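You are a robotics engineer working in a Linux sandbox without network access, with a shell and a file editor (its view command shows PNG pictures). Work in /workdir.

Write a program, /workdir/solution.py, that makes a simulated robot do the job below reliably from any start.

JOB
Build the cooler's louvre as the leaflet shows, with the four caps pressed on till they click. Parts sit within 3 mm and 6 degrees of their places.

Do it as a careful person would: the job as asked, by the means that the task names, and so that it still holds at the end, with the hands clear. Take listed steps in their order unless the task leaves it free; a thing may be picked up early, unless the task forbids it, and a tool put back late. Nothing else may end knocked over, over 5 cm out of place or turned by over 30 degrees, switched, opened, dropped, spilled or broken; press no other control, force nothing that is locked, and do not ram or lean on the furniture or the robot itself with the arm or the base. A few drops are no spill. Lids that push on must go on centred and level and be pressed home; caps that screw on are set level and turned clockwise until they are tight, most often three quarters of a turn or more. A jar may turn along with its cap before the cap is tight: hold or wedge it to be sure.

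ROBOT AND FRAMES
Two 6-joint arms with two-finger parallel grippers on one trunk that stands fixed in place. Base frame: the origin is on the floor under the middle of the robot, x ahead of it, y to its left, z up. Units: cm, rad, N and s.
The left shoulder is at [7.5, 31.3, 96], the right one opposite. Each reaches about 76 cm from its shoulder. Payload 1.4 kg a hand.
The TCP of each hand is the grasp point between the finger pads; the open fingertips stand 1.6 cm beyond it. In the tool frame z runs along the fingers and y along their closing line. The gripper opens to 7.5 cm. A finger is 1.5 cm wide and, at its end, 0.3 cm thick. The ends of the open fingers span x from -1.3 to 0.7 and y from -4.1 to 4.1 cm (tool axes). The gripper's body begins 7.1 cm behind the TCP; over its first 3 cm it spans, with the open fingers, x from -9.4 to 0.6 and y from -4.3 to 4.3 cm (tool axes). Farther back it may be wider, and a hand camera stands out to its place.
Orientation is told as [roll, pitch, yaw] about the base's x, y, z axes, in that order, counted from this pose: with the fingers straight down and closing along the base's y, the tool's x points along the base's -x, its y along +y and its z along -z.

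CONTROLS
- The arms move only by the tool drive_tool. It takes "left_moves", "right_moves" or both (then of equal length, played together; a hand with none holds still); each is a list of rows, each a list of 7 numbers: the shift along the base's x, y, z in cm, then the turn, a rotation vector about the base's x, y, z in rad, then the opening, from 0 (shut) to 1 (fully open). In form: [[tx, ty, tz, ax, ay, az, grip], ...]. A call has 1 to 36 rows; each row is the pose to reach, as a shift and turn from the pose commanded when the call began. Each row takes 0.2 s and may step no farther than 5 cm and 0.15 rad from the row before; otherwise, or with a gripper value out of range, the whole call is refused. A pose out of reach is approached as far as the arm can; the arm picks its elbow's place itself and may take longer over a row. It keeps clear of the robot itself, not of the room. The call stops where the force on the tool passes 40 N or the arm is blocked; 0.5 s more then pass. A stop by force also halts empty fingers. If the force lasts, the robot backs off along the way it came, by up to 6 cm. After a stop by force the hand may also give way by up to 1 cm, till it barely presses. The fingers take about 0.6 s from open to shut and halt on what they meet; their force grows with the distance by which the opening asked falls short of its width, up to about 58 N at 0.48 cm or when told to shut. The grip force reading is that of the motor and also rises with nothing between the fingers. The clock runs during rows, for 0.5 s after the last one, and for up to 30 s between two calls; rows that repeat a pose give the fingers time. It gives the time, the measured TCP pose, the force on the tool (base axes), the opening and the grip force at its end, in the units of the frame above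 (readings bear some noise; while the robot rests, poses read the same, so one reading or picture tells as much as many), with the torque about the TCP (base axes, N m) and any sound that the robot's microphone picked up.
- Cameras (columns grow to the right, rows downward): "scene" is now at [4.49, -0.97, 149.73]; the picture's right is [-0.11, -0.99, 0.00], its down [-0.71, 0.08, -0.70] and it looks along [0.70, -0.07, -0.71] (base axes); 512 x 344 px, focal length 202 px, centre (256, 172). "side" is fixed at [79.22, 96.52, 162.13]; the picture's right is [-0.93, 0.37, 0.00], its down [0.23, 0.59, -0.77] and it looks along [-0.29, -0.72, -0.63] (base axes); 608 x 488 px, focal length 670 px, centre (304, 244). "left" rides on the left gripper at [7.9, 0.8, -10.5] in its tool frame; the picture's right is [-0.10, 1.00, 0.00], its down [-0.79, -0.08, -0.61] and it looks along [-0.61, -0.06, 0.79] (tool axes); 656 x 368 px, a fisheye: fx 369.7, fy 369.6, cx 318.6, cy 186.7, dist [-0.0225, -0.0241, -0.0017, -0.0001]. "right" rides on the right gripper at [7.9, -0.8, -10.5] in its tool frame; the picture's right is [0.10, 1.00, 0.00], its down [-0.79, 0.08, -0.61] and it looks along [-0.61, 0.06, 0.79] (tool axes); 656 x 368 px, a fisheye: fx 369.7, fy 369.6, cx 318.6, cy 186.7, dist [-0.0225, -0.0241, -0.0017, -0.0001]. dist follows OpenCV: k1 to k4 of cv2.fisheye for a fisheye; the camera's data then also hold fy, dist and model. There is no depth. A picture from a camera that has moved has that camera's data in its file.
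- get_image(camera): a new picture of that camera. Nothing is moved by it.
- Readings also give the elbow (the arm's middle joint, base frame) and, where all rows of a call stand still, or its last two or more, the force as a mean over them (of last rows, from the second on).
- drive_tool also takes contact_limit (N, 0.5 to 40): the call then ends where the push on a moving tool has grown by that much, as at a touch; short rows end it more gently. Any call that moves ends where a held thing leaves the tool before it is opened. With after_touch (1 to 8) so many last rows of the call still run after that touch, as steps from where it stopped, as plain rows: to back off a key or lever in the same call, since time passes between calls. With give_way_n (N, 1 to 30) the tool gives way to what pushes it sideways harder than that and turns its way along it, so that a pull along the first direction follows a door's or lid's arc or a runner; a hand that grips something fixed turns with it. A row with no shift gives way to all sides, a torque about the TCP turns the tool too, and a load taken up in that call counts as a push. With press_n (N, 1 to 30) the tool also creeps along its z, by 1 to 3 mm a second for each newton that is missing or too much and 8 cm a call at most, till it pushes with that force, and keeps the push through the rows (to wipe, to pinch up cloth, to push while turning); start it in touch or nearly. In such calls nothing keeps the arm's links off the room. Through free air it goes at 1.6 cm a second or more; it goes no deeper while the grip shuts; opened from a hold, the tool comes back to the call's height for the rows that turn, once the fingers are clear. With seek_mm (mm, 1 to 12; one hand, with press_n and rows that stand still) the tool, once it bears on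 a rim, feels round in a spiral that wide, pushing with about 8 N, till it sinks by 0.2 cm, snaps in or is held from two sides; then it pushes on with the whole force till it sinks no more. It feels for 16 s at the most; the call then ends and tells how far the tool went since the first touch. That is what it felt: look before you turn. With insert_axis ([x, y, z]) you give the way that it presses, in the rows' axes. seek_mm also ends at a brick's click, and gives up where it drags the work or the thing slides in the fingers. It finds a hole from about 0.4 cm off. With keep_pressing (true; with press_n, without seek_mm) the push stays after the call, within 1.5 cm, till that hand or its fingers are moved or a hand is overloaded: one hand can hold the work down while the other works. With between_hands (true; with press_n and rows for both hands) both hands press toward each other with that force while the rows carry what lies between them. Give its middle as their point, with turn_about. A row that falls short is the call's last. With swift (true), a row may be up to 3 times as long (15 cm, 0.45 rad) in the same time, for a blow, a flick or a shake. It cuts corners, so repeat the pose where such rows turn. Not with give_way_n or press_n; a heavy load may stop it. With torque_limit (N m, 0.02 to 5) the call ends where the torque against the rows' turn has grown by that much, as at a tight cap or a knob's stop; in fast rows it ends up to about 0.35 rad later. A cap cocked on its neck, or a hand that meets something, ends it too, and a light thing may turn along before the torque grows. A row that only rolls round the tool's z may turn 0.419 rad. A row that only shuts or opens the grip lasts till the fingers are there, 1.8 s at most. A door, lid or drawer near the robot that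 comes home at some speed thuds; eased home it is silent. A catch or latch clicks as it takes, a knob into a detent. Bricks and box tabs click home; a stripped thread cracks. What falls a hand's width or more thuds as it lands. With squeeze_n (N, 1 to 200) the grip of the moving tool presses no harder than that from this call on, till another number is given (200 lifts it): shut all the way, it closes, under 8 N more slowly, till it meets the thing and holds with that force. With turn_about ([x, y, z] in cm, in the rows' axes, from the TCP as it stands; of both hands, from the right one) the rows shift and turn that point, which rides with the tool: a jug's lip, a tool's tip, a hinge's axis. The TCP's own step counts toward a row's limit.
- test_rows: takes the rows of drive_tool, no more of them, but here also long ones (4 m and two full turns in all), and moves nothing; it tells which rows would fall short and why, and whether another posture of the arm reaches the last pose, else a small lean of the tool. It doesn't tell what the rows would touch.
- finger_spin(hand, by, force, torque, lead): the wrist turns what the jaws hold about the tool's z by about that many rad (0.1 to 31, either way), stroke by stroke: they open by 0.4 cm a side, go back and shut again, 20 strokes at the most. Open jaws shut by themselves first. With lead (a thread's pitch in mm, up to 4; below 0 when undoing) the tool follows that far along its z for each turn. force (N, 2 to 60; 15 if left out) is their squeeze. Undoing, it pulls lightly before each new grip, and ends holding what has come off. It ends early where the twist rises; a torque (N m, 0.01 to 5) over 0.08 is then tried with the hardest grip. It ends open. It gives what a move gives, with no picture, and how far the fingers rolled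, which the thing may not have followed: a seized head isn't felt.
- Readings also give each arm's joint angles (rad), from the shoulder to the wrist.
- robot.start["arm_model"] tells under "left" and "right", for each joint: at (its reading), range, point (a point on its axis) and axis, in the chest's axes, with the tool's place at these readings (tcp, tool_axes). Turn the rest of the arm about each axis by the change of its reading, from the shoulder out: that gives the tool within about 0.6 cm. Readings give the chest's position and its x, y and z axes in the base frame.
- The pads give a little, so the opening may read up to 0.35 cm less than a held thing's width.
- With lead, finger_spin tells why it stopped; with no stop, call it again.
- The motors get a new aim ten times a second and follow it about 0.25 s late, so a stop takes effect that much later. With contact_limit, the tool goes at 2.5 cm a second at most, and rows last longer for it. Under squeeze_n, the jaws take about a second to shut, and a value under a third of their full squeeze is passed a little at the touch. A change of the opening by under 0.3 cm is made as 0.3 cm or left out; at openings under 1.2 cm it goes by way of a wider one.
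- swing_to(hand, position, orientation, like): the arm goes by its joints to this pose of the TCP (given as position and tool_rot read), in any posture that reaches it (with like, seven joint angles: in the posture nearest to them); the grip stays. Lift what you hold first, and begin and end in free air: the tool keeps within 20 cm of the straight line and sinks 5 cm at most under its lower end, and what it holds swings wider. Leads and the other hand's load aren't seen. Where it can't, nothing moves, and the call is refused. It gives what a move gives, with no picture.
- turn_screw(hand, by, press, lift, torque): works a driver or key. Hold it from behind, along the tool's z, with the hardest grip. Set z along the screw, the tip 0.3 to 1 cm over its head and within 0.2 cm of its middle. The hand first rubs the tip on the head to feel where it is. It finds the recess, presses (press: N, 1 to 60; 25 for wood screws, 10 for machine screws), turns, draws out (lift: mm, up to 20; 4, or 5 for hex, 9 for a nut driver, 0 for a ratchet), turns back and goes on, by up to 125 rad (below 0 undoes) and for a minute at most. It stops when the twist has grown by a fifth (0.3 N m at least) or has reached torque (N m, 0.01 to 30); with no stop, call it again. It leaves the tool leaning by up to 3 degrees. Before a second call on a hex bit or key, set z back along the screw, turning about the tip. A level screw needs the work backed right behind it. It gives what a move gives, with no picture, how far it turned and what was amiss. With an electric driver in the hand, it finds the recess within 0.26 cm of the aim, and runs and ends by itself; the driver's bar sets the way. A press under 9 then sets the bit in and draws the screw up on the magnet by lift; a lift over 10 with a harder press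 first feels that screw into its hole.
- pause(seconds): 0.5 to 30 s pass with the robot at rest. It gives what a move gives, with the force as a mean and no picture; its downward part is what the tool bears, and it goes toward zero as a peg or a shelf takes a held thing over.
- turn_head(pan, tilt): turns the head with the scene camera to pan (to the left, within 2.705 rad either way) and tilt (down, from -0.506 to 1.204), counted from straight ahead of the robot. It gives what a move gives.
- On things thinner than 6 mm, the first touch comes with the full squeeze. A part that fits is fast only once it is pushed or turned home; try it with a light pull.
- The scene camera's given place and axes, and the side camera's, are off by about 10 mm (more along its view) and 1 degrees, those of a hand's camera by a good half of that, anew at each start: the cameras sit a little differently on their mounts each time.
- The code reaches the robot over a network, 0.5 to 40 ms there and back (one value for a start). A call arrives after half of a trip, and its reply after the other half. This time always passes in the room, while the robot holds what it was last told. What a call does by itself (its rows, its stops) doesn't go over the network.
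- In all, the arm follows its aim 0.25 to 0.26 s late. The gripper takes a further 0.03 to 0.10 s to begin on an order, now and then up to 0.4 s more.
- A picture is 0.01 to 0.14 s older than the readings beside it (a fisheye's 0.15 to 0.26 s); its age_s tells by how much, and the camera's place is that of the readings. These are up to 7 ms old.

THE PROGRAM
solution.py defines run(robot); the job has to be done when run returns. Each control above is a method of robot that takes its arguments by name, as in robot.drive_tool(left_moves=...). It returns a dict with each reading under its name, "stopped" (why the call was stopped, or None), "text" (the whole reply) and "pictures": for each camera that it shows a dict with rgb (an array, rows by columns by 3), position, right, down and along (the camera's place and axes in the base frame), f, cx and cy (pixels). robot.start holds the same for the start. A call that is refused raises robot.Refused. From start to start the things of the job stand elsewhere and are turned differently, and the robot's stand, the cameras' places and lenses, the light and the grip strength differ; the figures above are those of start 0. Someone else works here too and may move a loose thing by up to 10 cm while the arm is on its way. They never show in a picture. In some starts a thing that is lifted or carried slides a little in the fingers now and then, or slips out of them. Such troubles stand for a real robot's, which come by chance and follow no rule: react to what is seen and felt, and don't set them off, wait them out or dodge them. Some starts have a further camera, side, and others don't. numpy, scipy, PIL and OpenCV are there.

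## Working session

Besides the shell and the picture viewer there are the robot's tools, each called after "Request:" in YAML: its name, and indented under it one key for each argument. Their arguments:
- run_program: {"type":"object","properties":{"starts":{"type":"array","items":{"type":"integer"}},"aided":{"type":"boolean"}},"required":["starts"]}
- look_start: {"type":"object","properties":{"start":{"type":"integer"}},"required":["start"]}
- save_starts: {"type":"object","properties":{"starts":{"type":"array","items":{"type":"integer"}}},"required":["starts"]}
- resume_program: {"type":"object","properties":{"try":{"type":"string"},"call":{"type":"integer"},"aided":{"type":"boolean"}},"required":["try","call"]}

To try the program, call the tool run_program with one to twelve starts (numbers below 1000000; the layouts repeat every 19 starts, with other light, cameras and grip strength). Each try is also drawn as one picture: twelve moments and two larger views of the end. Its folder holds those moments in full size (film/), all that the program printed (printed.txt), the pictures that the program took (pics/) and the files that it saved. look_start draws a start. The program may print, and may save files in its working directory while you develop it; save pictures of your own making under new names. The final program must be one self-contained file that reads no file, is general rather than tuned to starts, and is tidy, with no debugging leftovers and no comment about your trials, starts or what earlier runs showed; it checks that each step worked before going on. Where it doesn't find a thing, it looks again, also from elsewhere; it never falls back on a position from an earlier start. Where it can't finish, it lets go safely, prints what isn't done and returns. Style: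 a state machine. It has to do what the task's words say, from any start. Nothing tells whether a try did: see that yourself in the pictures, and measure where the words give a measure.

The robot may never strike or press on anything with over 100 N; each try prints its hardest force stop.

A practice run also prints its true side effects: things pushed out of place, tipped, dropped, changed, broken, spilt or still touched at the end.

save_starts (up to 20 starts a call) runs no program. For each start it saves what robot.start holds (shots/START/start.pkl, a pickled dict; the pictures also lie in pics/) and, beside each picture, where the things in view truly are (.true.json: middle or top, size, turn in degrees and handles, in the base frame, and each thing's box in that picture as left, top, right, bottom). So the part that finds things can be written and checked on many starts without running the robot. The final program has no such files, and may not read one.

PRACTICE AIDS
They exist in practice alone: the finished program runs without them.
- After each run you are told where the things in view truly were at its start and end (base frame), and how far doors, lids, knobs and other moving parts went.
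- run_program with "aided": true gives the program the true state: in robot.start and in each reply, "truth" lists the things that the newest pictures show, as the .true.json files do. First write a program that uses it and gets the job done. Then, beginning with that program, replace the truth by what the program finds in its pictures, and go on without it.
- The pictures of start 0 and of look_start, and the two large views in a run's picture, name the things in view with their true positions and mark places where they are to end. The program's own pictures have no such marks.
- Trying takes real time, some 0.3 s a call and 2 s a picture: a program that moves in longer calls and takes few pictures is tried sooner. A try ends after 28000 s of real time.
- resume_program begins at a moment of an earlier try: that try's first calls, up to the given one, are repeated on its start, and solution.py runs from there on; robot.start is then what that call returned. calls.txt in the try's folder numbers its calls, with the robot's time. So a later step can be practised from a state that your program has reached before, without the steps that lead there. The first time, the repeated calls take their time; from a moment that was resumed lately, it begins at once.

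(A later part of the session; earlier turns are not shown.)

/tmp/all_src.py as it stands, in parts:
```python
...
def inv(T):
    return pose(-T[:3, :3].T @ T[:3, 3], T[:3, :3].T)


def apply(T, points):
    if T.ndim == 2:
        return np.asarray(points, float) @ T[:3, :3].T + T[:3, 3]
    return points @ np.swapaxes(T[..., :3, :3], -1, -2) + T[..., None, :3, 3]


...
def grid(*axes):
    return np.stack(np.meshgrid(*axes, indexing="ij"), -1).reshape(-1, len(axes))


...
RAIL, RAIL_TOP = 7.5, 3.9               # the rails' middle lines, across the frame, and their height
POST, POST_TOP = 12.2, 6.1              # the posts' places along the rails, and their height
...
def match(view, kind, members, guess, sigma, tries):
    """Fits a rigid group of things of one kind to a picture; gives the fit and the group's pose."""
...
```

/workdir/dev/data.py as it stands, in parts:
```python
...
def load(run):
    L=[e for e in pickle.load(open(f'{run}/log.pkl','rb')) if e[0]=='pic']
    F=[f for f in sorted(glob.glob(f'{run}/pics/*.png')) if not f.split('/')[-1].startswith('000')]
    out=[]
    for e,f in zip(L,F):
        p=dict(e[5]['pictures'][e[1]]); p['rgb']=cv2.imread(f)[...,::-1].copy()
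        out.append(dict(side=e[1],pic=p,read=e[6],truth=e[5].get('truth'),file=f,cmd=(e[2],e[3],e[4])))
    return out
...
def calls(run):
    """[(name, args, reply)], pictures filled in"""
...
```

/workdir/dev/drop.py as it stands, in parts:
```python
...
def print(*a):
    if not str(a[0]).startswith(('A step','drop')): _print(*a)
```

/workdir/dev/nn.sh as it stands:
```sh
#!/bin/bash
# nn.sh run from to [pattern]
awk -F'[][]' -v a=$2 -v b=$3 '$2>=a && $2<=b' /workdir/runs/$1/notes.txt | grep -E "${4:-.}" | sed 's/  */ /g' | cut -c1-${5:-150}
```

View /workdir/runs/037_start193/film.png

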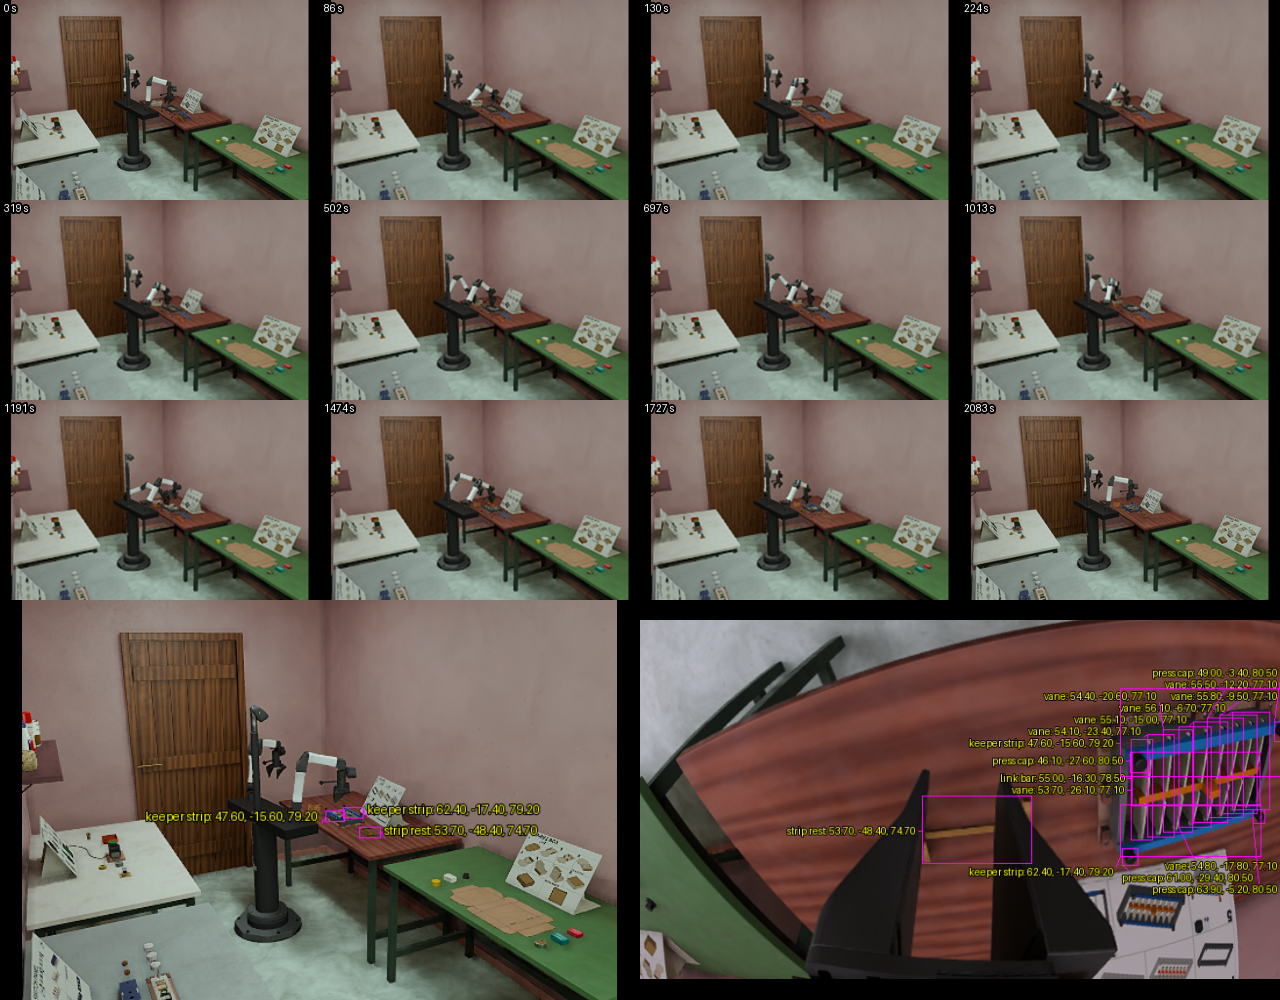

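```bash
cd /workdir/dev && ./nn.sh 037_start193 380 540 "HELD|IN |TROUBLE|MOVE|STATE|LEFT|shut" 120; cat > t76.py <<'E'
from dry import *
L=calls('/workdir/runs/037_start193')
for n in range(324,365):
    if L[n][0]=='drive_tool': print(n,len(L[n][1]['left_moves']),np.round(L[n][1]['left_moves'][-1][:3],2),L[n][2]['left_position'],L[n][2]['left_joint angles'],L[n][2]['left_wrist_force'])
E
python3 t76.py
```

```text
[382] HELD UP [0.1 0.17 1.32 0. 0. 0.02] [-1.7 -0.2 1.5]
[395] HELD UP [-0.06 0.18 1.33 0. -0. 0. ] [-1.4 0.3 1.5]
[405] HELD UP [ 0.23 0.15 1.36 -0. -0.01 0.02] [-1.8 0.8 0.5]
[422] HELD UP [ 0.01 0.19 1.42 0.01 -0.02 0.01] [-2.8 0.6 2.2]
[429] HELD UP [ 0.03 0.18 1.31 0.01 -0.01 0.02] [-2.2 1. 0.1]
[429] TROUBLE the vane does not go in
[429] STATE back_off
[430] STATE carry
[434] STATE set_in
[442] HELD UP [-0.12 0.32 1.43 0. -0.01 0. ] [-0.1 -0.3 2.1]
[450] HELD UP [-0.22 0.25 1.59 0.01 -0.04 0.01] [-0.5 -0.4 3.7]
[457] HELD UP [-0.14 0.45 1.55 0.03 -0.03 -0.01] [-2.1 0.5 2.9]
[464] HELD UP [-0.15 0.35 1.52 0.02 -0. -0. ] [-1.5 -1.1 3.4]
[471] HELD UP [-0.1 0.41 1.63 0.02 -0.02 -0. ] [ 0.5 -0.3 2.2]
[478] HELD UP [-0.18 0.61 1.53 0.02 -0. -0. ] [-0.4 -0.9 1.7]
[485] HELD UP [-0.34 0.21 1.58 0.02 0. -0. ] [-0.2 0.6 2.7]
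[492] HELD UP [ 0.07 0.24 1.36 0.01 -0.01 0. ] [-1. 0.1 0. ]
[499] HELD UP [-0.29 0.76 1.94 0.04 0.01 -0.01] [-2.5 1.8 4. ]
[506] HELD UP [0. 0.3 1.55 0.02 0.03 0.01] [0.1 1. 1.6]
[506] TROUBLE the vane does not go in
[506] STATE set_down
[509] STATE choose
[509] STATE search
[528] STATE choose
[528] MOVE vane left 1.85 lean 0 tilt 45.00 [53.54 19.4 ] [55.5 -9.71] True
[528] STATE take
[539] shut 0.24 31.60 [ 0.03 0.05 0.11 0. 0. -0. ]
[540] STATE carry
324 14 [-0.02  0.08  0.01] [53.43, -5.93, 81.31] [0.742, 0.995, 0.0, 1.157, 0.326, 2.039, 0.529] [-0.4, 0.0, -0.3]
327 5 [-0.01 -0.   -0.92] [53.41, -5.93, 80.18] [0.74, 1.007, 0.0, 1.185, 0.278, 2.033, 0.531] [0.0, -0.2, -0.1]
328 5 [ 0.   -0.   -0.95] [53.56, -6.16, 79.84] [0.742, 1.014, 0.0, 1.19, 0.251, 2.035, 0.531] [0.0, -1.5, 1.1]
331 15 [-0.   -0.05  1.87] [53.39, -5.93, 81.23] [0.738, 0.983, 0.0, 1.187, 0.293, 2.026, 0.517] [-0.2, 0.3, -0.5]
334 5 [-0.02 -0.02 -0.96] [53.38, -5.97, 80.3] [0.74, 1.0, 0.0, 1.194, 0.269, 2.026, 0.517] [-0.2, 0.2, 0.5]
335 5 [ 0.   -0.   -0.95] [53.6, -6.11, 79.78] [0.74, 1.014, 0.0, 1.192, 0.246, 2.028, 0.517] [-1.9, 0.3, 0.9]
338 15 [0.06 0.01 1.91] [53.51, -6.0, 81.37] [0.74, 0.99, 0.0, 1.171, 0.304, 2.03, 0.51] [0.7, 0.1, 0.1]
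341 15 [-0.04  0.08 -0.09] [53.39, -5.91, 81.25] [0.749, 0.967, 0.0, 1.244, 0.218, 2.065, 0.518] [-0.3, -0.4, 0.1]
344 14 [0.03 0.08 0.04] [53.46, -5.81, 81.17] [0.749, 0.97, 0.0, 1.237, 0.225, 2.066, 0.513] [0.0, 0.3, 0.6]
347 6 [ 0.01 -0.03 -1.01] [53.54, -5.91, 80.3] [0.749, 0.99, 0.0, 1.241, 0.197, 2.068, 0.515] [0.1, -0.1, -0.1]
348 5 [ 0.   -0.   -0.95] [53.68, -6.06, 79.86] [0.749, 0.998, 0.0, 1.246, 0.171, 2.068, 0.515] [-1.9, -0.3, 1.3]
351 15 [0.11 0.02 1.92] [53.61, -5.77, 81.21] [0.745, 0.969, 0.0, 1.244, 0.208, 2.059, 0.485] [-1.9, 0.6, 0.2]
352 14 [-0.01 -0.03 -0.01] [53.56, -5.96, 81.22] [0.749, 0.97, 0.0, 1.243, 0.202, 2.065, 0.487] [0.4, -0.4, -0.9]
353 14 [ 0.01  0.05 -0.02] [53.54, -5.64, 80.99] [0.744, 0.97, 0.0, 1.246, 0.211, 2.058, 0.483] [0.0, 0.2, 0.4]
354 15 [ 0.02 -0.09  0.09] [53.58, -5.87, 81.21] [0.747, 0.969, 0.0, 1.244, 0.204, 2.063, 0.482] [1.0, -1.2, 0.8]
357 14 [-0.11  0.04  0.05] [53.53, -5.87, 81.23] [0.747, 0.972, 0.0, 1.229, 0.23, 2.065, 0.515] [-0.3, 0.6, 0.3]
358 14 [-0.03  0.03  0.01] [53.43, -5.82, 81.35] [0.749, 0.967, 0.0, 1.236, 0.232, 2.066, 0.517] [-0.3, 0.6, 1.1]
361 5 [ 0.05 -0.01 -0.89] [53.44, -5.9, 80.3] [0.747, 0.986, 0.0, 1.243, 0.206, 2.061, 0.518] [1.6, -2.6, -1.1]
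362 5 [ 0.   -0.   -0.95] [53.68, -5.99, 79.92] [0.745, 0.995, 0.0, 1.25, 0.173, 2.061, 0.518] [-0.8, -0.4, 1.0]
```

```bash
cd /workdir/dev && cat > t77.py <<'E'
from dry import *
L=calls('/workdir/runs/037_start193')
ims=[]
for n,(x0,y0,w,h) in ((330,(240,190,200,150)),(329,(250,160,200,150))):
    p=list(L[n][2]['pictures'].values())[0]['rgb']
    ims.append(cv2.resize(p[y0:y0+h,x0:x0+w],None,fx=5,fy=5,interpolation=cv2.INTER_CUBIC))
cv2.imwrite('/tmp/m.png',np.vstack(ims)[...,::-1])
E
python3 t77.py; sed -n '/^class Observation/,/^def /p' ../src/h_world.py
```

```text
class Observation:
    """Fits the frame and the loose things (thing: sigma) to pictures that were taken together."""

    def __init__(self, world, views, loose, anchored=True, wide=1.0):
        self.world, self.views, self.loose = world, views, list(loose)
        self.shown = [t for t in world.things if t.kind.shape] + [t for t in loose if t not in world.things]
        self.poses = {thing: thing.T for thing in self.shown}
        self.landmarks = [t for t in self.shown if t is world.frame or t.seated and t not in loose]
        self.tools = {hand: hand.T for hand in world.hands}
        doubts = [sigma * (ROUND if thing.kind is CAP else 1) for thing, sigma in loose.items()]
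        self.sigma = np.concatenate([CAMERA_SIGMA * wide] * len(views) + doubts)
        x = np.zeros(len(self.sigma))
        self.anchors = set()
        for n in range(len(views) if anchored and world.frame else 0):
            x = self._anchor(x, n)
        self.fit, self.plainness = None, -np.inf
        self._try(self._homed(x, 0))
        for attempt in range(6 * bool(loose)):
            self._try(self._homed(x, attempt) if attempt else x)
            if all(quality > 0.7 or points < 25 for quality, points in (self.seen(t, [v]) for t in loose for v in views)):
                break
        for n, thing in enumerate(self.loose, len(views)):
            shift = self._lengthwise(thing) if len(views) > 1 and thing.kind is not CAP else 0
            if np.linalg.norm(shift) > 0.12:
                x = self.fit.x.copy()
                x[6 * n:6 * n + 3] += shift
                self.sigma[6 * n:6 * n + 3] += 2 * np.abs(shift)
                self._try(x, 0.0)
        self.x = self.fit.x

    def _homed(self, x, seed):
        """x with each loose thing brought roughly onto the pictures; with a seed, from a chance pose near its own."""
        for n, thing in enumerate(self.loose, len(self.views)):
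            sigma, used = self._block(n), {(view, thing) for view in self.views}
            if not (self.anchors or thing.hand):
                sigma[6 * n:6 * n + 6] = np.hypot(sigma[6 * n:6 * n + 6], self.sigma[:6])
            if seed:
                x, sigma = x + sigma * np.random.default_rng(seed).standard_normal(len(x)), 0.5 * sigma
            x = home_in(lambda y: self.scene(y, used), x, sigma, 1500 if seed else 4000)
        return x

    def _try(self, x, gain=0.03):
        """Fits from x on; the new fit is kept if the loose things show more plainly by it."""
        before, used = self.fit, self.anchors | {(view, thing) for view in self.views for thing in self.loose}
        self.fit = Fit(lambda y: self.scene(y, used), self.sigma, x)
        strain = ((self.fit.x / self.sigma)[6 * len(self.views):] ** 2).sum()
        plainness = sum(self.seen(thing)[0] + 0.3 * self.colour(thing) for thing in self.loose) - 0.004 * strain
        self.tries = getattr(self, "tries", []) + [(plainness, self.fit.x)]  #D
        if plainness > self.plainness + gain:
            self.plainness = plainness
        else:
            self.fit = before

    def _lengthwise(self, thing):
        """How far along its length a long thing lies from its fit, as told by its ends."""
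        shifts = span(1.8, 0.04)
        score = sum(sight.ends_score(self.fit.sights, thing.kind.axis, shifts) for sight in self.sights_of(thing))
        plain = score.max() > 1.15 * score[len(shifts) // 2] + 6
        return plain * shifts[np.argmax(score)] * thing.kind.axis

    def sights_of(self, thing):
        return [sight for sight in self.fit.sights if sight.used and sight.key[1] is thing]

    def _block(self, n):
        return self.sigma * (np.arange(len(self.sigma)) // 6 == n)

    def _anchor(self, x, n):
        """Sets one camera by the frame and what sits in it, if enough of them shows."""
        used = {(self.views[n], thing) for thing in self.landmarks}
        sights = self.scene(x, used)
        if sum(len(sight.outline(sights)[0]) for sight in sights if sight.used) < 90:
            return x
        block = np.eye(len(x))[6 * n:6 * n + 6]
        rest, best = x - block.T @ block @ x, None
        for scale in (1, 3):
            found = home_in(lambda y: self.scene(y, used), x, self._block(n) * scale, 4000 * scale)
            fit = Fit(lambda y: self.scene(rest + y @ block, used), self.sigma[:6] * scale, block @ found, (5, 4, 3))
            best = max(fit, best or fit, key=lambda fit: fit.quality)
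            if best.quality > 0.58:
                break
        if best.quality < 0.42:
            return x
        self.anchors |= used
        return rest + best.x @ block

    def tool(self, view, x=None):
        n = self.views.index(view)
        return view.tool @ nudge((self.x if x is None else x)[6 * n:6 * n + 6])

    def pose(self, thing, x=None):
        x = self.x if x is None else x
        T = self.poses[thing]
        for view in self.views:
            if thing.hand is view.hand:
                T = self.tool(view, x) @ thing.grip
        if thing in self.loose:
            n, pivot = len(self.views) + self.loose.index(thing), 0.75 * thing.kind.hull[-1, 2] * EZ
            T = T @ pose(pivot) @ nudge(x[6 * n:6 * n + 6]) @ pose(-pivot)
        return T

    def scene(self, x, used):
        sights = []
        placed = {thing: self.pose(thing, x) for thing in self.shown}
        tools = {**self.tools, **{view.hand: self.tool(view, x) for view in self.views}}
        for view in self.views:
            back = inv(self.tool(view, x) @ view.hand.mount)
            for thing, T in placed.items():
                look = (None, LANDMARK[thing.kind]) if thing in self.landmarks else (thing.kind.colour, 1.0)
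                sights.append(Sight(view.picture, thing.kind.shape, back @ T, (view, thing) in used, 0.03, *look))
                sights[-1].key = view, thing
            sights += view.gripper()
            other = self.world.other(view.hand)
            if view.joints is view.hand.joints:
                sights += gripper_sights(view.picture, back @ tools[other], other.width)
                sights.append(Sight(view.picture, BODY_SHAPE, back @ tools[other], False, 0.2))
        return sights

    def seen(self, thing, views=None):
        """The share of a thing's visible edges that were found, and how many edge points are visible."""
        pick = [getattr(s, "key", None) in [(view, thing) for view in views or self.views] for s in self.fit.sights]
        count = self.fit.count[pick].sum()
        return self.fit.match[pick] @ self.fit.count[pick] / max(count, 1), count

    def colour(self, thing, halo=0.0):
        """How well the thing's inside shows its colour; with halo, a ring of that radius about its middle."""
        values = [[]]
        for sight in self.sights_of(thing):
            points = sight.shape.core
            if halo:
                middle = points.mean(0)
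                points = Shape.circle(middle, inv(sight.T)[:3, 3] - middle, halo, np.arange(24) * np.pi / 12)[0]
            points = points[sight.in_view(points, self.fit.sights)]
            if len(points):
                values.append(sight.picture.sample(sight.picture.likeness(thing.kind.colour), sight.pixels(points)))
        values = np.concatenate(values)
        return values.mean() if len(values) else 0.0

    def shows(self, thing):
        """Whether the thing is plainly there where it was fitted: by edges and colour, or, as colours
        tell little in shade, by its edges alone if it was expected there."""
        (quality, points), colour = self.seen(thing), self.colour(thing)
        plain = quality > 0.45 and colour - (2.5 * self.colour(thing, 1.8) if thing.kind is CAP else 0) > 0.4
        expected = quality > 0.55 and thing in self.world.things and (thing.kind is not CAP or colour > 0.4)
        return points > 25 and (plain or expected)

    def adopt(self, things=None):
        """Takes the fitted poses as the truth about the hands and these things."""
        found = {thing: self.pose(thing) for thing in (self.loose if things is None else things)}
        for n, view in enumerate(self.views):
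            hand, T = view.hand, self.tool(view)
            if self.seen(self.world.frame, [view])[1] > 150 and self.seen(self.world.frame, [view])[0] > 0.45:
                hand.model.learn(hand.side, view.joints, T, self.fit.covariance[6 * n:6 * n + 6, 6 * n:6 * n + 6])
            if view.joints is hand.joints:
                hand.residual = inv(hand.pose_at(hand.joints)) @ T
        for thing, T in found.items():
            thing.T = T


class World:
    def __init__(self, robot):
        model = ArmModel()
        self.hands = [Hand(robot, side, model) for side in ("left", "right")]
        self.things, self.lost, self.frame, self.bench = [], [], None, None

    @property
    def table(self):
        return self.frame.T[2, 3] - BOARD

    def all(self, kind):
        return [thing for thing in self.things if thing.kind is kind]

    def forget(self, thing):
        """Strikes out a thing that is not where it was thought to be."""
        thing.held_by(None)
        self.things.remove(thing)
        self.lost.append(thing)

    def other(self, hand):
        return self.hands[hand is self.hands[0]]

    def resting(self, kind, place, yaw):
        return level([place[0], place[1], self.table + kind.foot], yaw)
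```

View /tmp/m.png

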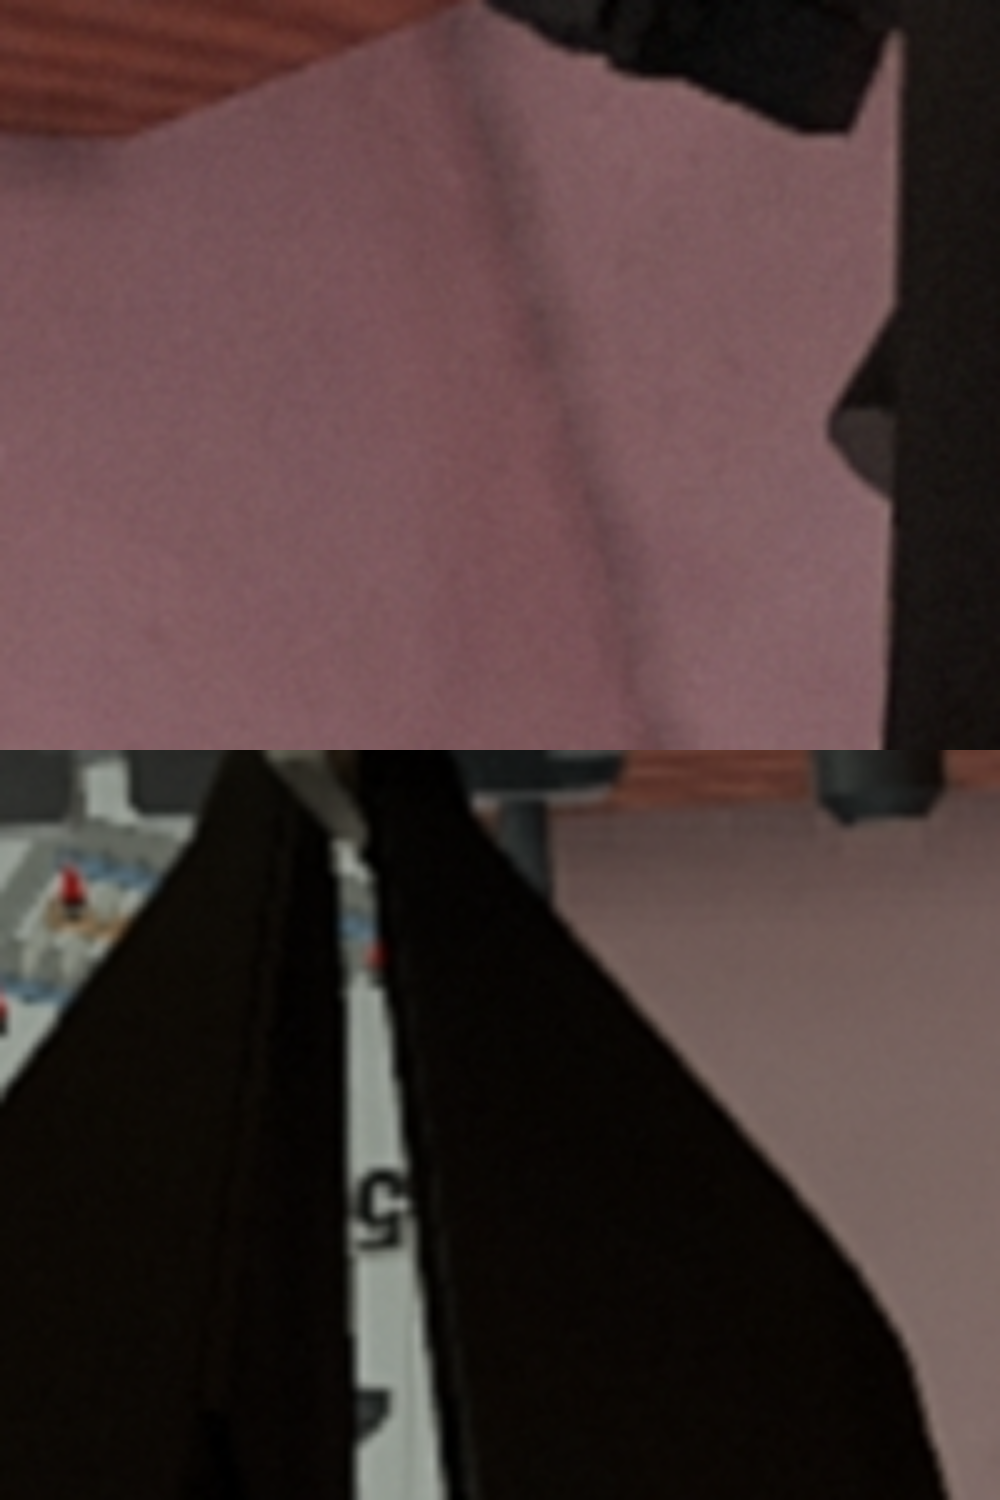

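```bash
cd /workdir/dev && cat > t77.py <<'E'
from dry import *
L=calls('/workdir/runs/037_start193')
ims=[]
for n,(x0,y0,w,h) in ((330,(240,215,200,120)),(326,(240,215,200,120)),(442,(228,200,200,160))):
    p=list(L[n][2]['pictures'].values())[0]['rgb'][::-1,::-1]
    ims.append(cv2.resize(np.uint8(255*(p[y0:y0+h,x0:x0+w]/255)**.6),None,fx=4,fy=4,interpolation=cv2.INTER_CUBIC))
cv2.imwrite('/tmp/m.png',np.vstack(ims)[...,::-1])
E
python3 t77.py
```

```text
(no output)
```

View /tmp/m.png

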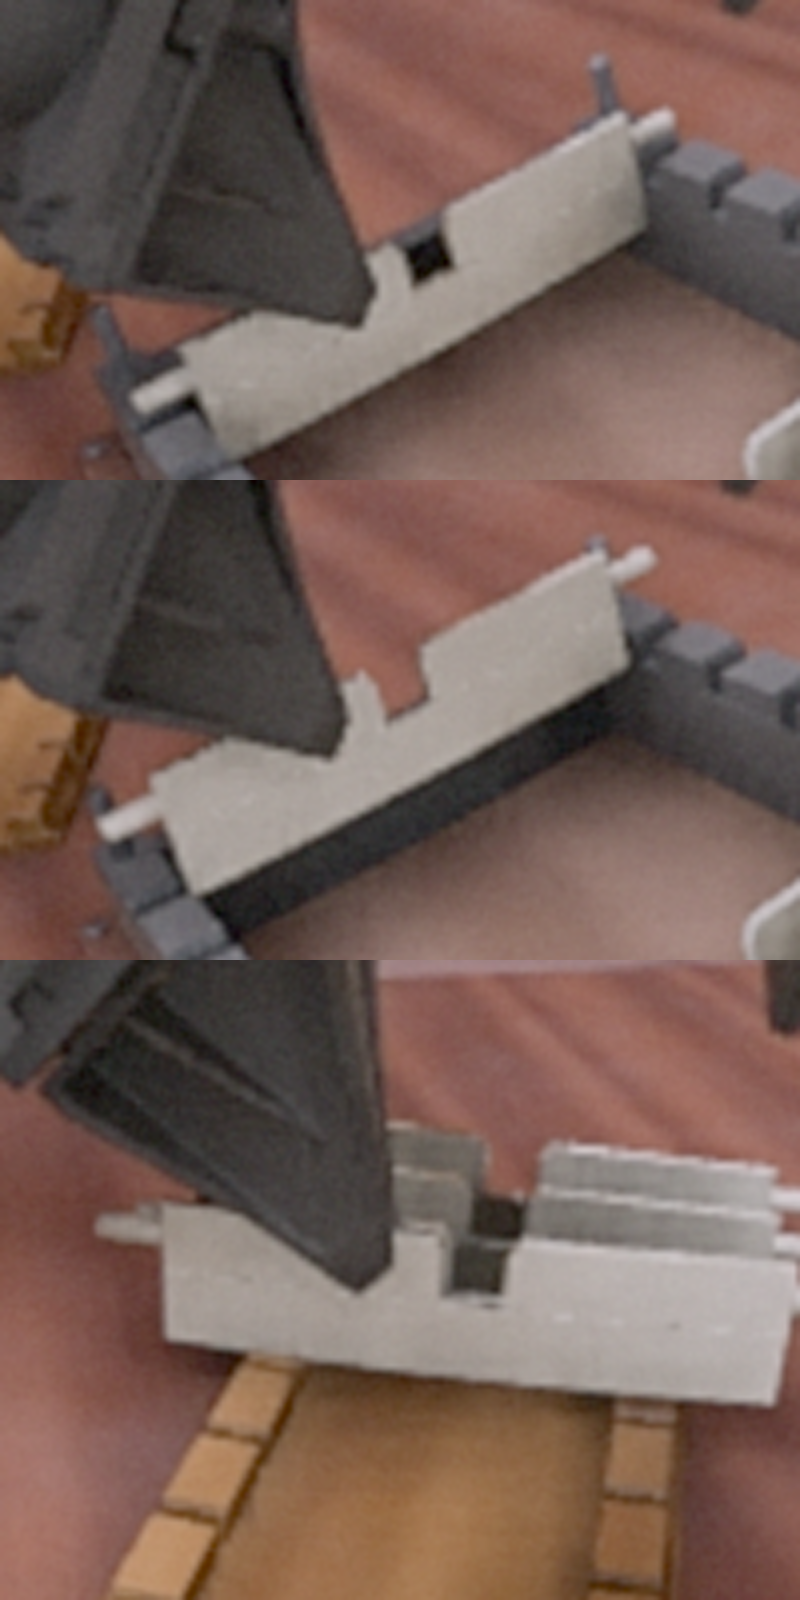

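```bash
cd /workdir/dev && cat > t78.py <<'E'
from dry import *
import glob,re
out=[]
for d in sorted(glob.glob('/workdir/runs/0[23][0-9]_start*')):
    if not os.path.exists(d+'/snaps.pkl') or d.split('/')[-1]<'024': continue
    try: S=pickle.load(open(d+'/snaps.pkl','rb'))
    except Exception: continue
    for l in open(d+'/notes.txt'):
        m=re.match(r'\[(\d+)\] (IN|HELD UP) \[(.*?)\]',l)
        if not m or int(m[1]) not in S: continue
        s=S[int(m[1])]; v=np.array(m[3].split(),float)
        held=[t for t in s['things'] if t[2]]; F=[t for t in s['things'] if t[0]=='frame'][0][1]
        if not held or held[0][0]!='vane': continue
        tool=held[0][1]@inv(held[0][3]); loc=(inv(F)@held[0][1])[:3,3]
        if abs(loc[1])>1 or abs(loc[0])>11: continue
        P=apply(inv(tool)@F,grid([-POST,POST],[-RAIL,RAIL],[POST_TOP])); p=P[np.argmin(np.linalg.norm(P-[0,0,-4],axis=1))]
        out.append((d.split('/')[-1],int(m[1]),m[2],round(loc[0]),v[2],round(np.degrees(np.arcsin(-tool[2,0]))),p.round(1)))
from collections import Counter
print(len(out),Counter((abs(o[3])>9,o[2],o[4]>1.05) for o in out if o[0]!='037_start193'))
for o in sorted([o for o in out if abs(o[3])>9 and o[0]!='037_start193'],key=lambda o:o[6][0] if o[6][2]<-1.5 else 9)[:10]: print(o)
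print()
for o in [o for o in out if o[2]!='IN' and o[4]>1.05 and o[0]!='037_start193'][:40]: print(o[:6])
E
python3 t78.py
```

```text
521 Counter({(False, 'IN', np.False_): 349, (True, 'IN', np.False_): 117, (True, 'HELD UP', np.True_): 13, (False, 'HELD UP', np.True_): 11, (False, 'HELD UP', np.False_): 6, (True, 'HELD UP', np.False_): 1})
('028_start162', 135, 'IN', 10, np.float64(0.06), 44, array([ 2.8, -2.4, -2.9]))
('024_start114', 169, 'HELD UP', 10, np.float64(1.33), 46, array([ 3.1, -2.4, -3.2]))
('024_start114', 190, 'HELD UP', 10, np.float64(2.11), 45, array([ 3.1, -2.3, -3.3]))
('024_start114', 233, 'HELD UP', 10, np.float64(1.33), 44, array([ 3.1, -2.4, -3.3]))
('024_start114', 408, 'HELD UP', 10, np.float64(1.18), 44, array([ 3.1, -2.3, -3.2]))
('024_start124', 133, 'IN', 10, np.float64(0.04), 45, array([ 3.1, -2.4, -2.7]))
('025_start110', 44, 'IN', 10, np.float64(0.03), 48, array([ 3.1, -2.4, -2.9]))
('024_start114', 135, 'HELD UP', 10, np.float64(1.14), 43, array([ 3.2, -2.5, -3.3]))
('024_start114', 260, 'HELD UP', 10, np.float64(1.36), 44, array([ 3.2, -2.3, -3.2]))
('031_start181', 128, 'IN', 10, np.float64(-0.06), 45, array([ 3.2, -2.3, -2.8]))

('024_start103', 180, 'HELD UP', -4, np.float64(2.26), 25)
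('024_start114', 135, 'HELD UP', 10, np.float64(1.14), 43)
('024_start114', 169, 'HELD UP', 10, np.float64(1.33), 46)
('024_start114', 190, 'HELD UP', 10, np.float64(2.11), 45)
('024_start114', 233, 'HELD UP', 10, np.float64(1.33), 44)
('024_start114', 260, 'HELD UP', 10, np.float64(1.36), 44)
('024_start114', 303, 'HELD UP', 10, np.float64(2.54), 45)
('024_start114', 327, 'HELD UP', 10, np.float64(1.33), 43)
('024_start114', 347, 'HELD UP', 10, np.float64(1.3), 43)
('024_start114', 391, 'HELD UP', 10, np.float64(2.52), 44)
('024_start114', 408, 'HELD UP', 10, np.float64(1.18), 44)
('024_start114', 444, 'HELD UP', 10, np.float64(2.61), 43)
('024_start115', 330, 'HELD UP', -7, np.float64(2.14), 25)
('025_start109', 111, 'HELD UP', 1, np.float64(2.23), 25)
('025_start109', 226, 'HELD UP', -10, np.float64(2.19), 24)
('025_start89', 315, 'HELD UP', 1, np.float64(2.24), 25)
('027_start160', 137, 'HELD UP', 1, np.float64(2.3), 25)
('027_start89', 219, 'HELD UP', 1, np.float64(2.26), 25)
('027_start89', 288, 'HELD UP', -4, np.float64(2.18), 25)
('028_start163', 339, 'HELD UP', -7, np.float64(2.2), 24)
('028_start165', 205, 'HELD UP', 1, np.float64(2.24), 25)
('029_start167', 131, 'HELD UP', 1, np.float64(2.24), 29)
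('029_start182', 288, 'HELD UP', -7, np.float64(2.22), 25)
('037_start178', 428, 'HELD UP', -10, np.float64(2.2), 27)
```

```bash
cd /workdir/dev && ./nn.sh 024_start114 100 500 "HELD|IN |TROUBLE|MOVE|lower" 100 | head -60; cat > t77.py <<'E'
from dry import *
ims=[]
for n in (169,233):
    im=cv2.imread(f'/workdir/runs/024_start114/look{n:04d}.jpg'); ims.append(cv2.resize(im,None,fx=.55,fy=.55,interpolation=cv2.INTER_AREA))
cv2.imwrite('/tmp/m.png',np.hstack(ims))
E
python3 t77.py
```

```text
[132] lower 1.48 [ 0.02 0.1 1.28 0. -0. 0. ] [-2. 0.1 0.8]
[133] lower 0.53 [0.05 0.13 1.13 0.01 0. 0.01] [-2.5 -0.6 3. ]
[135] HELD UP [ 0.02 0.09 1.14 0.02 -0.04 0.03] [-2.5 -0.6 3. ]
[166] lower 1.68 [ 0. 0.01 1.82 0. -0. 0. ] [ 1.9 -3.2 0.1]
[167] lower 0.73 [ 0.07 0.06 1.34 0. -0. -0. ] [-0.7 0. -0.4]
[169] HELD UP [-0.02 -0.06 1.33 0. -0.01 -0. ] [-0.7 0. -0.4]
[188] lower 1.60 [ 0.12 0.01 2.03 0. -0. -0. ] [-1.1 0.5 -0.6]
[190] HELD UP [ 0.19 -0.04 2.11 0. -0. -0. ] [-1.1 0.5 -0.6]
[230] lower 1.54 [ 0.09 -0.03 1.42 -0. -0. -0. ] [-1. 0.5 1.9]
[231] lower 0.59 [ 0.13 -0.03 1.34 0. -0. 0. ] [-1.4 0.4 1.6]
[233] HELD UP [ 0.09 0.01 1.33 0.01 -0.02 0.01] [-1.4 0.4 1.6]
[257] lower 1.65 [ 0.05 -0.02 1.89 -0. -0.01 -0. ] [ 1. -1. -0.6]
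[258] lower 0.70 [ 0.08 0.01 1.34 -0. -0.01 -0. ] [-3.3 1.2 0.3]
[260] HELD UP [ 0.08 -0.06 1.36 -0.01 -0.01 -0. ] [-3.3 1.2 0.3]
[301] lower 1.60 [ 0.37 0.46 2.54 0.02 -0.02 0. ] [ 0.4 -1.7 1. ]
[303] HELD UP [ 0.42 0.55 2.54 0.03 -0.02 0. ] [ 0.4 -1.7 1. ]
[324] lower 1.73 [ 0.03 -0.01 1.43 -0. -0. 0. ] [ 1.3 -1.2 1.9]
[325] lower 0.78 [ 0.12 0.12 1.3 0. -0.01 0. ] [-1.1 0. 1.6]
[327] HELD UP [-0.03 -0.06 1.33 -0. -0.02 0. ] [-1.1 0. 1.6]
[344] lower 1.77 [-0.05 -0.05 1.43 -0.01 -0. -0. ] [ 0.5 -0.8 0.7]
[345] lower 0.82 [ 0.08 0.15 1.31 0. -0.01 0. ] [-1.6 -0.2 0.9]
[347] HELD UP [ 0.24 -0.04 1.3 0.01 -0.01 -0. ] [-1.6 -0.2 0.9]
[388] lower 2.56 [ 0.4 0.2 2.61 0.01 -0.01 0. ] [-1.5 0.2 0.2]
[389] lower 1.61 [ 0.57 0.55 2.41 0.03 -0.02 0. ] [-0.7 1.7 1.4]
[391] HELD UP [ 0.62 0.89 2.52 0.05 -0.04 -0. ] [-0.7 1.7 1.4]
[405] lower 1.64 [-0.02 0.21 1.28 0. -0. 0. ] [-3.1 2.9 0.6]
[406] lower 0.69 [ 0.15 0.31 1.22 0.01 -0.01 0. ] [-0.4 -0.6 1. ]
[408] HELD UP [ 0.01 0.02 1.18 0.02 -0.02 -0. ] [-0.4 -0.6 1. ]
[408] TROUBLE the vane does not go in
[417] lower 1.81 [-0.02 0.12 1.86 0. -0. 0. ] [-0.2 0.4 0.4]
[418] lower 0.86 [ 0.05 0.13 0.95 0. -0. 0. ] [-0.3 0.5 0.3]
[419] lower 0.00 [ 0.37 0.85 1.05 0.03 -0.01 0. ] [-0.3 -0.5 4.1]
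[421] HELD UP [ 0.4 0.92 0.86 0.03 -0.01 0.01] [-0.3 -0.5 4.1]
[425] MOVE vane left 4.71 lean 0 tilt 45.00 [47.8 34.36] [ 57.89 -11.92] True
[442] lower 1.76 [ 0.14 0.19 2.53 0.01 -0.01 -0. ] [-0.6 1.1 -0.5]
[444] HELD UP [ 0.09 0.24 2.61 0.01 -0. -0. ] [-0.6 1.1 -0.5]
[451] lower 1.81 [-0.02 0.05 1.94 0. -0. 0. ] [-0.8 0.6 -0.4]
[452] lower 0.86 [-0.11 -0.02 0.97 -0. 0. 0. ] [-1. 1. -0.1]
[453] lower 0.00 [ 0.06 0.17 0.66 0.01 -0.01 0. ] [-0.4 -0.2 0.1]
[455] HELD UP [ 0.3 0.07 0.73 0.01 -0.09 0.01] [-0.4 -0.2 0.1]
[474] lower 1.94 [-0.03 -0.02 1.93 0. -0. 0. ] [-1.1 0.2 0.1]
[475] lower 0.99 [-0.02 -0.04 0.89 0. 0. 0. ] [-0.6 0.2 -0.3]
[476] lower 0.04 [0.04 0.01 0. 0. 0. 0. ] [-0.6 1.1 0.4]
[477] lower 0.00 [0.04 0.01 0.01 0. 0. 0. ] [-1.1 0.9 0.3]
[479] IN [-0.06 0.06 -0.06 -0. -0.01 0.02] [-1.1 0.9 0.3]
[483] MOVE vane left 1.69 lean 0 tilt 50.00 [46.49 36.84] [57.87 -9.12] True
[498] lower 1.72 [-0.08 -0.02 1.65 -0. 0.01 0. ] [-0.7 0.5 0. ]
[499] lower 0.77 [ 0.15 0.08 1.06 0. -0. 0. ] [-1.9 0.5 1. ]
[500] lower 0.00 [ 0.07 0.03 0.11 0. -0. 0. ] [ 0. 0.2 -0.2]
```

View /tmp/m.png

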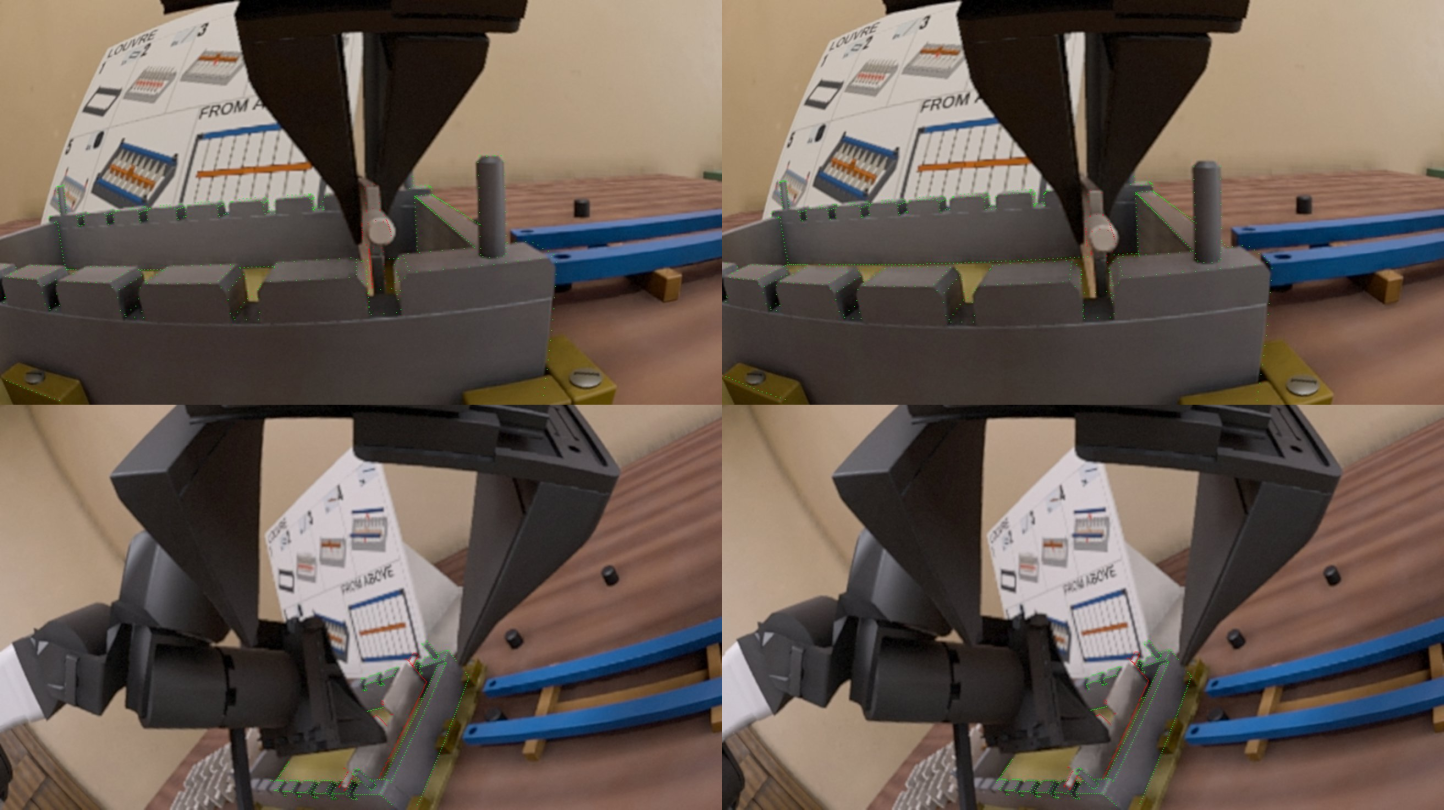

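```bash
cd /workdir/dev && sed -i '/^from collections/,$d' t78.py && cat >> t78.py <<'E'
for o in sorted([o for o in out if abs(o[3])>9 and o[2]=='IN' and abs(o[6][1])<4],key=lambda o:o[6][2])[:14]: print(o[0],o[1],o[3],o[5],o[6])
print()
for o in [o for o in out if o[0] in('037_start193','024_start114') and abs(o[3])>9][:26:2]: print(o[0],o[1],o[2],o[3],o[4],o[5],o[6])
E
python3 t78.py; ./nn.sh 024_start114 0 135 "MOVE|shut|look" 150 | tail -12
```

```text
024_start114 479 10 46 [ 3.3 -2.4 -3. ]
025_start110 44 10 48 [ 3.1 -2.4 -2.9]
025_start89 153 10 40 [ 3.4 -2.5 -2.9]
028_start162 135 10 44 [ 2.8 -2.4 -2.9]
029_start167 46 10 45 [ 3.3 -2.4 -2.8]
031_start181 128 10 45 [ 3.2 -2.3 -2.8]
024_start124 133 10 45 [ 3.1 -2.4 -2.7]
025_start117 377 -10 40 [ 3.5  2.4 -2.7]
025_start89 129 10 40 [ 3.6 -2.4 -2.7]
025_start117 160 -10 40 [ 3.7  2.4 -2.6]
025_start117 217 -10 40 [ 3.5  2.3 -2.6]
025_start117 270 -10 40 [ 3.5  2.4 -2.6]
028_start155 386 -10 40 [ 3.5  2.3 -2.6]
028_start155 43 -10 40 [ 3.8  2.4 -2.5]

024_start114 135 HELD UP 10 1.14 43 [ 3.2 -2.5 -3.3]
024_start114 190 HELD UP 10 2.11 45 [ 3.1 -2.3 -3.3]
024_start114 260 HELD UP 10 1.36 44 [ 3.2 -2.3 -3.2]
024_start114 327 HELD UP 10 1.33 43 [ 3.3 -2.4 -3.1]
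024_start114 391 HELD UP 10 2.52 44 [ 4.1 -2.4 -2.8]
024_start114 444 HELD UP 10 2.61 43 [ 3.3 -2.5 -2.8]
024_start114 479 IN 10 -0.06 46 [ 3.3 -2.4 -3. ]
037_start193 70 IN -10 0.05 40 [ 3.4  2.3 -2.3]
037_start193 175 IN -10 0.01 40 [ 3.6  2.4 -2.2]
037_start193 276 IN -10 -0.04 40 [ 3.6  2.4 -2.4]
037_start193 337 HELD UP -10 1.28 47 [ 3.1  2.4 -2.4]
037_start193 364 HELD UP -10 1.4 49 [ 3.1  2.4 -2.4]
037_start193 382 HELD UP -10 1.32 49 [ 3.   2.4 -2.7]
[80] look r:F0.00/0 L0.00/0 t0.92/264 l:F0.82/700 L0.00/0 t0.95/281 c0.98 x [-0.01 -0.04 -0.04 -0.01 0.01 -0.01 0. -0.02 -0.02]
[84] look r:F0.00/0 L0.00/0 t0.95/492 l:F0.82/700 L0.00/0 t0.95/236 c1.00 x [ 0.01 0.02 0.01 -0.02 0.01 -0. 0.05 0.05 -0.14]
[84] MOVE vane left 3.11 lean 0 tilt 45.00 [46.2 36.42] [ 57.89 -11.92] True
[86] look l:F0.00/0 L0.00/0 t0.97/244 c0.98 x [-0.04 -0.16 -0.08 -0.29 0.04 -0.01]
[89] look l:F0.00/0 L0.00/0 t0.87/306 c0.65 x [ 0.01 0.05 -0.22 0.08 0.29 -0.01]
[91] shut 0.25 30.80 [ 0.16 0.05 0.16 0.01 -0. -0. ]
[97] look l:F0.79/700 L0.00/0 t0.76/122 r:F0.72/700 L0.00/0 t0.74/187 c0.86 x [-0.3 -0.18 -0.2 -0.03 -0.18 -0.26 0.06 -0.3 0.08]
[107] look l:F0.73/700 L0.00/0 t0.51/91 r:F0.70/665 L0.00/0 t0.61/193 c0.85 x [ 0.02 0.08 0.02 0.08 -0.08 0.06 0.21 0.14 0.16]
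[113] look l:F0.72/700 L0.00/0 t0.74/107 r:F0.70/659 L0.00/0 t0.71/185 c0.88 x [ 0.08 -0.09 -0.07 0.02 0.03 0. 0.09 -0.13 0.07]
[121] look l:F0.72/700 L0.00/0 t0.68/110 r:F0.70/662 L0.00/0 t0.71/187 c0.88 x [-0.09 0.11 0.13 -0.13 -0.06 0. 0.02 -0.16 0.02]
[131] look l:F0.73/700 L0.00/0 t0.70/102 r:F0.71/639 L0.00/0 t0.68/186 c0.87 x [ 0.02 -0.07 -0.04 0.02 0.06 -0.04 -0. -0.05 0.03]
[135] look l:F0.64/700 L0.00/0 t0.61/101 r:F0.72/566 L0.00/0 t0.61/168 c0.55 x [ 0.08 0.04 -0.18 0.25 0.1 -0.07 -0.03 0.15 -0.07]
```

```bash
cd /workdir && cat > solution.py <<'E'
def run(robot):
    def go(x,y,z):
        r=robot.drive_tool(left_moves=[[x*k,y*k,z*k,0,0,0,0] for k in (.33,.66,1,1)])
        print((x,y,z),r['left_position'],r['left_tool_rot'],r['left_wrist_force'])
    for _ in range(4): go(-0.15,0,0)
    for _ in range(4): go(0.15,0,0)
    for _ in range(2): go(0,0.2,0)
    for _ in range(4): go(0,-0.2,0)
    for _ in range(2): go(0,0.2,0)
    for _ in range(3): go(0,0,-0.3)
E
```

```text
(no output)
```

Request:
resume_program:
  try: "037_start193"
  call: 328

```text
start 193: the program ran to its end; ended at 772 s after 19 calls; force stops 0; side effects: louvre vane is still touched; picture: runs/039_start193/film.png
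truly, at the start (base frame, cm): vane middle [58.4, 26.7, 76.4], turned -127.0 degrees; vane middle [56.8, 24.4, 76.4], turned -127.0 degrees; vane middle [55.1, 22.2, 76.4], turned -127.0 degrees; vane middle [53.4, 19.9, 76.4], turned -127.0 degrees; vane middle [51.8, 17.7, 76.4], turned -127.0 degrees; vane middle [50.1, 15.4, 76.4], turned -127.0 degrees; vane middle [48.4, 13.2, 76.4], turned -127.0 degrees; vane middle [46.8, 10.9, 76.4], turned -127.0 degrees; link bar middle [40.6, -56.8, 76.2], turned 70.0 degrees; keeper strip middle [51.1, -47.7, 75.8], turned -104.0 degrees; keeper strip middle [56.3, -49.0, 75.8], turned -104.0 degrees; press cap middle [45.7, -36.4, 74.9], turned -20.0 degrees; press cap middle [40.4, -13.2, 74.9], turned 58.0 degrees; press cap middle [36.2, -43.5, 74.9], turned -163.0 degrees; press cap middle [64.0, -39.2, 74.9], turned 88.0 degrees; strip rest middle [53.7, -48.4, 74.7], turned -104.0 degrees
truly, at the end (base frame, cm): vane middle [58.3, 26.6, 76.4], turned -127.0 degrees; vane middle [56.6, 24.3, 76.4], turned -127.0 degrees; vane middle [55.0, 22.1, 76.4], turned -127.0 degrees; vane middle [56.5, -6.5, 78.1], turned -93.0 degrees; vane middle [55.0, -17.8, 77.1], turned -97.0 degrees; vane middle [54.8, -20.6, 77.1], turned -97.0 degrees; vane middle [54.3, -23.4, 77.1], turned -97.0 degrees; vane middle [54.0, -26.1, 77.1], turned -97.0 degrees; link bar middle [40.6, -56.8, 76.2], turned 70.0 degrees; keeper strip middle [51.1, -47.7, 75.8], turned -104.0 degrees; keeper strip middle [56.3, -49.0, 75.8], turned -104.0 degrees; press cap middle [45.7, -36.4, 74.9], turned -20.0 degrees; press cap middle [40.4, -13.2, 74.9], turned 58.0 degrees; press cap middle [36.2, -43.5, 74.9], turned -163.0 degrees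; press cap middle [64.0, -39.2, 74.9], turned 88.0 degrees; louvre frame middle [55.1, -16.4, 77.7], turned -97.0 degrees
(-0.15, 0, 0) [53.62, -6.12, 79.81] [-0.031, -0.806, -0.028] [-1.3, 0.2, 0.5]
(-0.15, 0, 0) [53.61, -6.2, 79.72] [-0.04, -0.815, -0.023] [-0.3, 0.3, 1.3]
(-0.15, 0, 0) [53.58, -6.26, 79.73] [-0.04, -0.815, -0.023] [-0.7, -1.3, 1.4]
(-0.15, 0, 0) [53.45, -6.25, 79.67] [-0.047, -0.82, -0.017] [1.0, -0.4, 0.9]
(0.15, 0, 0) [53.46, -6.2, 79.68] [-0.043, -0.817, -0.019] [0.5, -0.2, 0.2]
(0.15, 0, 0) [53.46, -6.11, 79.7] [-0.038, -0.812, -0.023] [-0.9, 1.0, 0.0]
(0.15, 0, 0) [53.59, -6.13, 79.7] [-0.038, -0.813, -0.021] [-0.8, 0.3, -0.3]
(0.15, 0, 0) [53.67, -6.14, 79.71] [-0.036, -0.812, -0.023] [-0.7, 1.0, 0.3]
(0, 0.2, 0) [53.69, -6.12, 79.71] [-0.036, -0.812, -0.023] [-1.1, -0.1, 0.1]
(0, 0.2, 0) [53.71, -6.1, 79.66] [-0.044, -0.817, -0.02] [-1.9, -0.3, 2.5]
(0, -0.2, 0) [53.7, -6.12, 79.63] [-0.042, -0.817, -0.019] [-1.6, -1.2, 1.0]
(0, -0.2, 0) [53.66, -6.12, 79.68] [-0.038, -0.813, -0.022] [-1.0, 1.2, 0.5]
(0, -0.2, 0) [53.64, -6.2, 79.73] [-0.035, -0.81, -0.025] [-1.0, 0.3, 1.3]
(0, -0.2, 0) [53.62, -6.26, 79.76] [-0.03, -0.808, -0.028] [-2.0, 1.7, 0.7]
(0, 0.2, 0) [53.67, -6.2, 79.74] [-0.03, -0.808, -0.028] [-2.8, 0.0, 0.4]
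(0, 0.2, 0) [53.7, -6.16, 79.71] [-0.033, -0.81, -0.025] [-2.2, -0.1, 1.9]
(0, 0, -0.3) [53.7, -6.14, 79.6] [-0.033, -0.81, -0.025] [-2.7, 0.1, 3.5]
(0, 0, -0.3) [53.69, -6.18, 79.59] [-0.035, -0.812, -0.023] [-1.7, 0.5, 1.3]
(0, 0, -0.3) [53.69, -6.2, 79.56] [-0.033, -0.813, -0.025] [-3.1, 0.4, 2.7]
```

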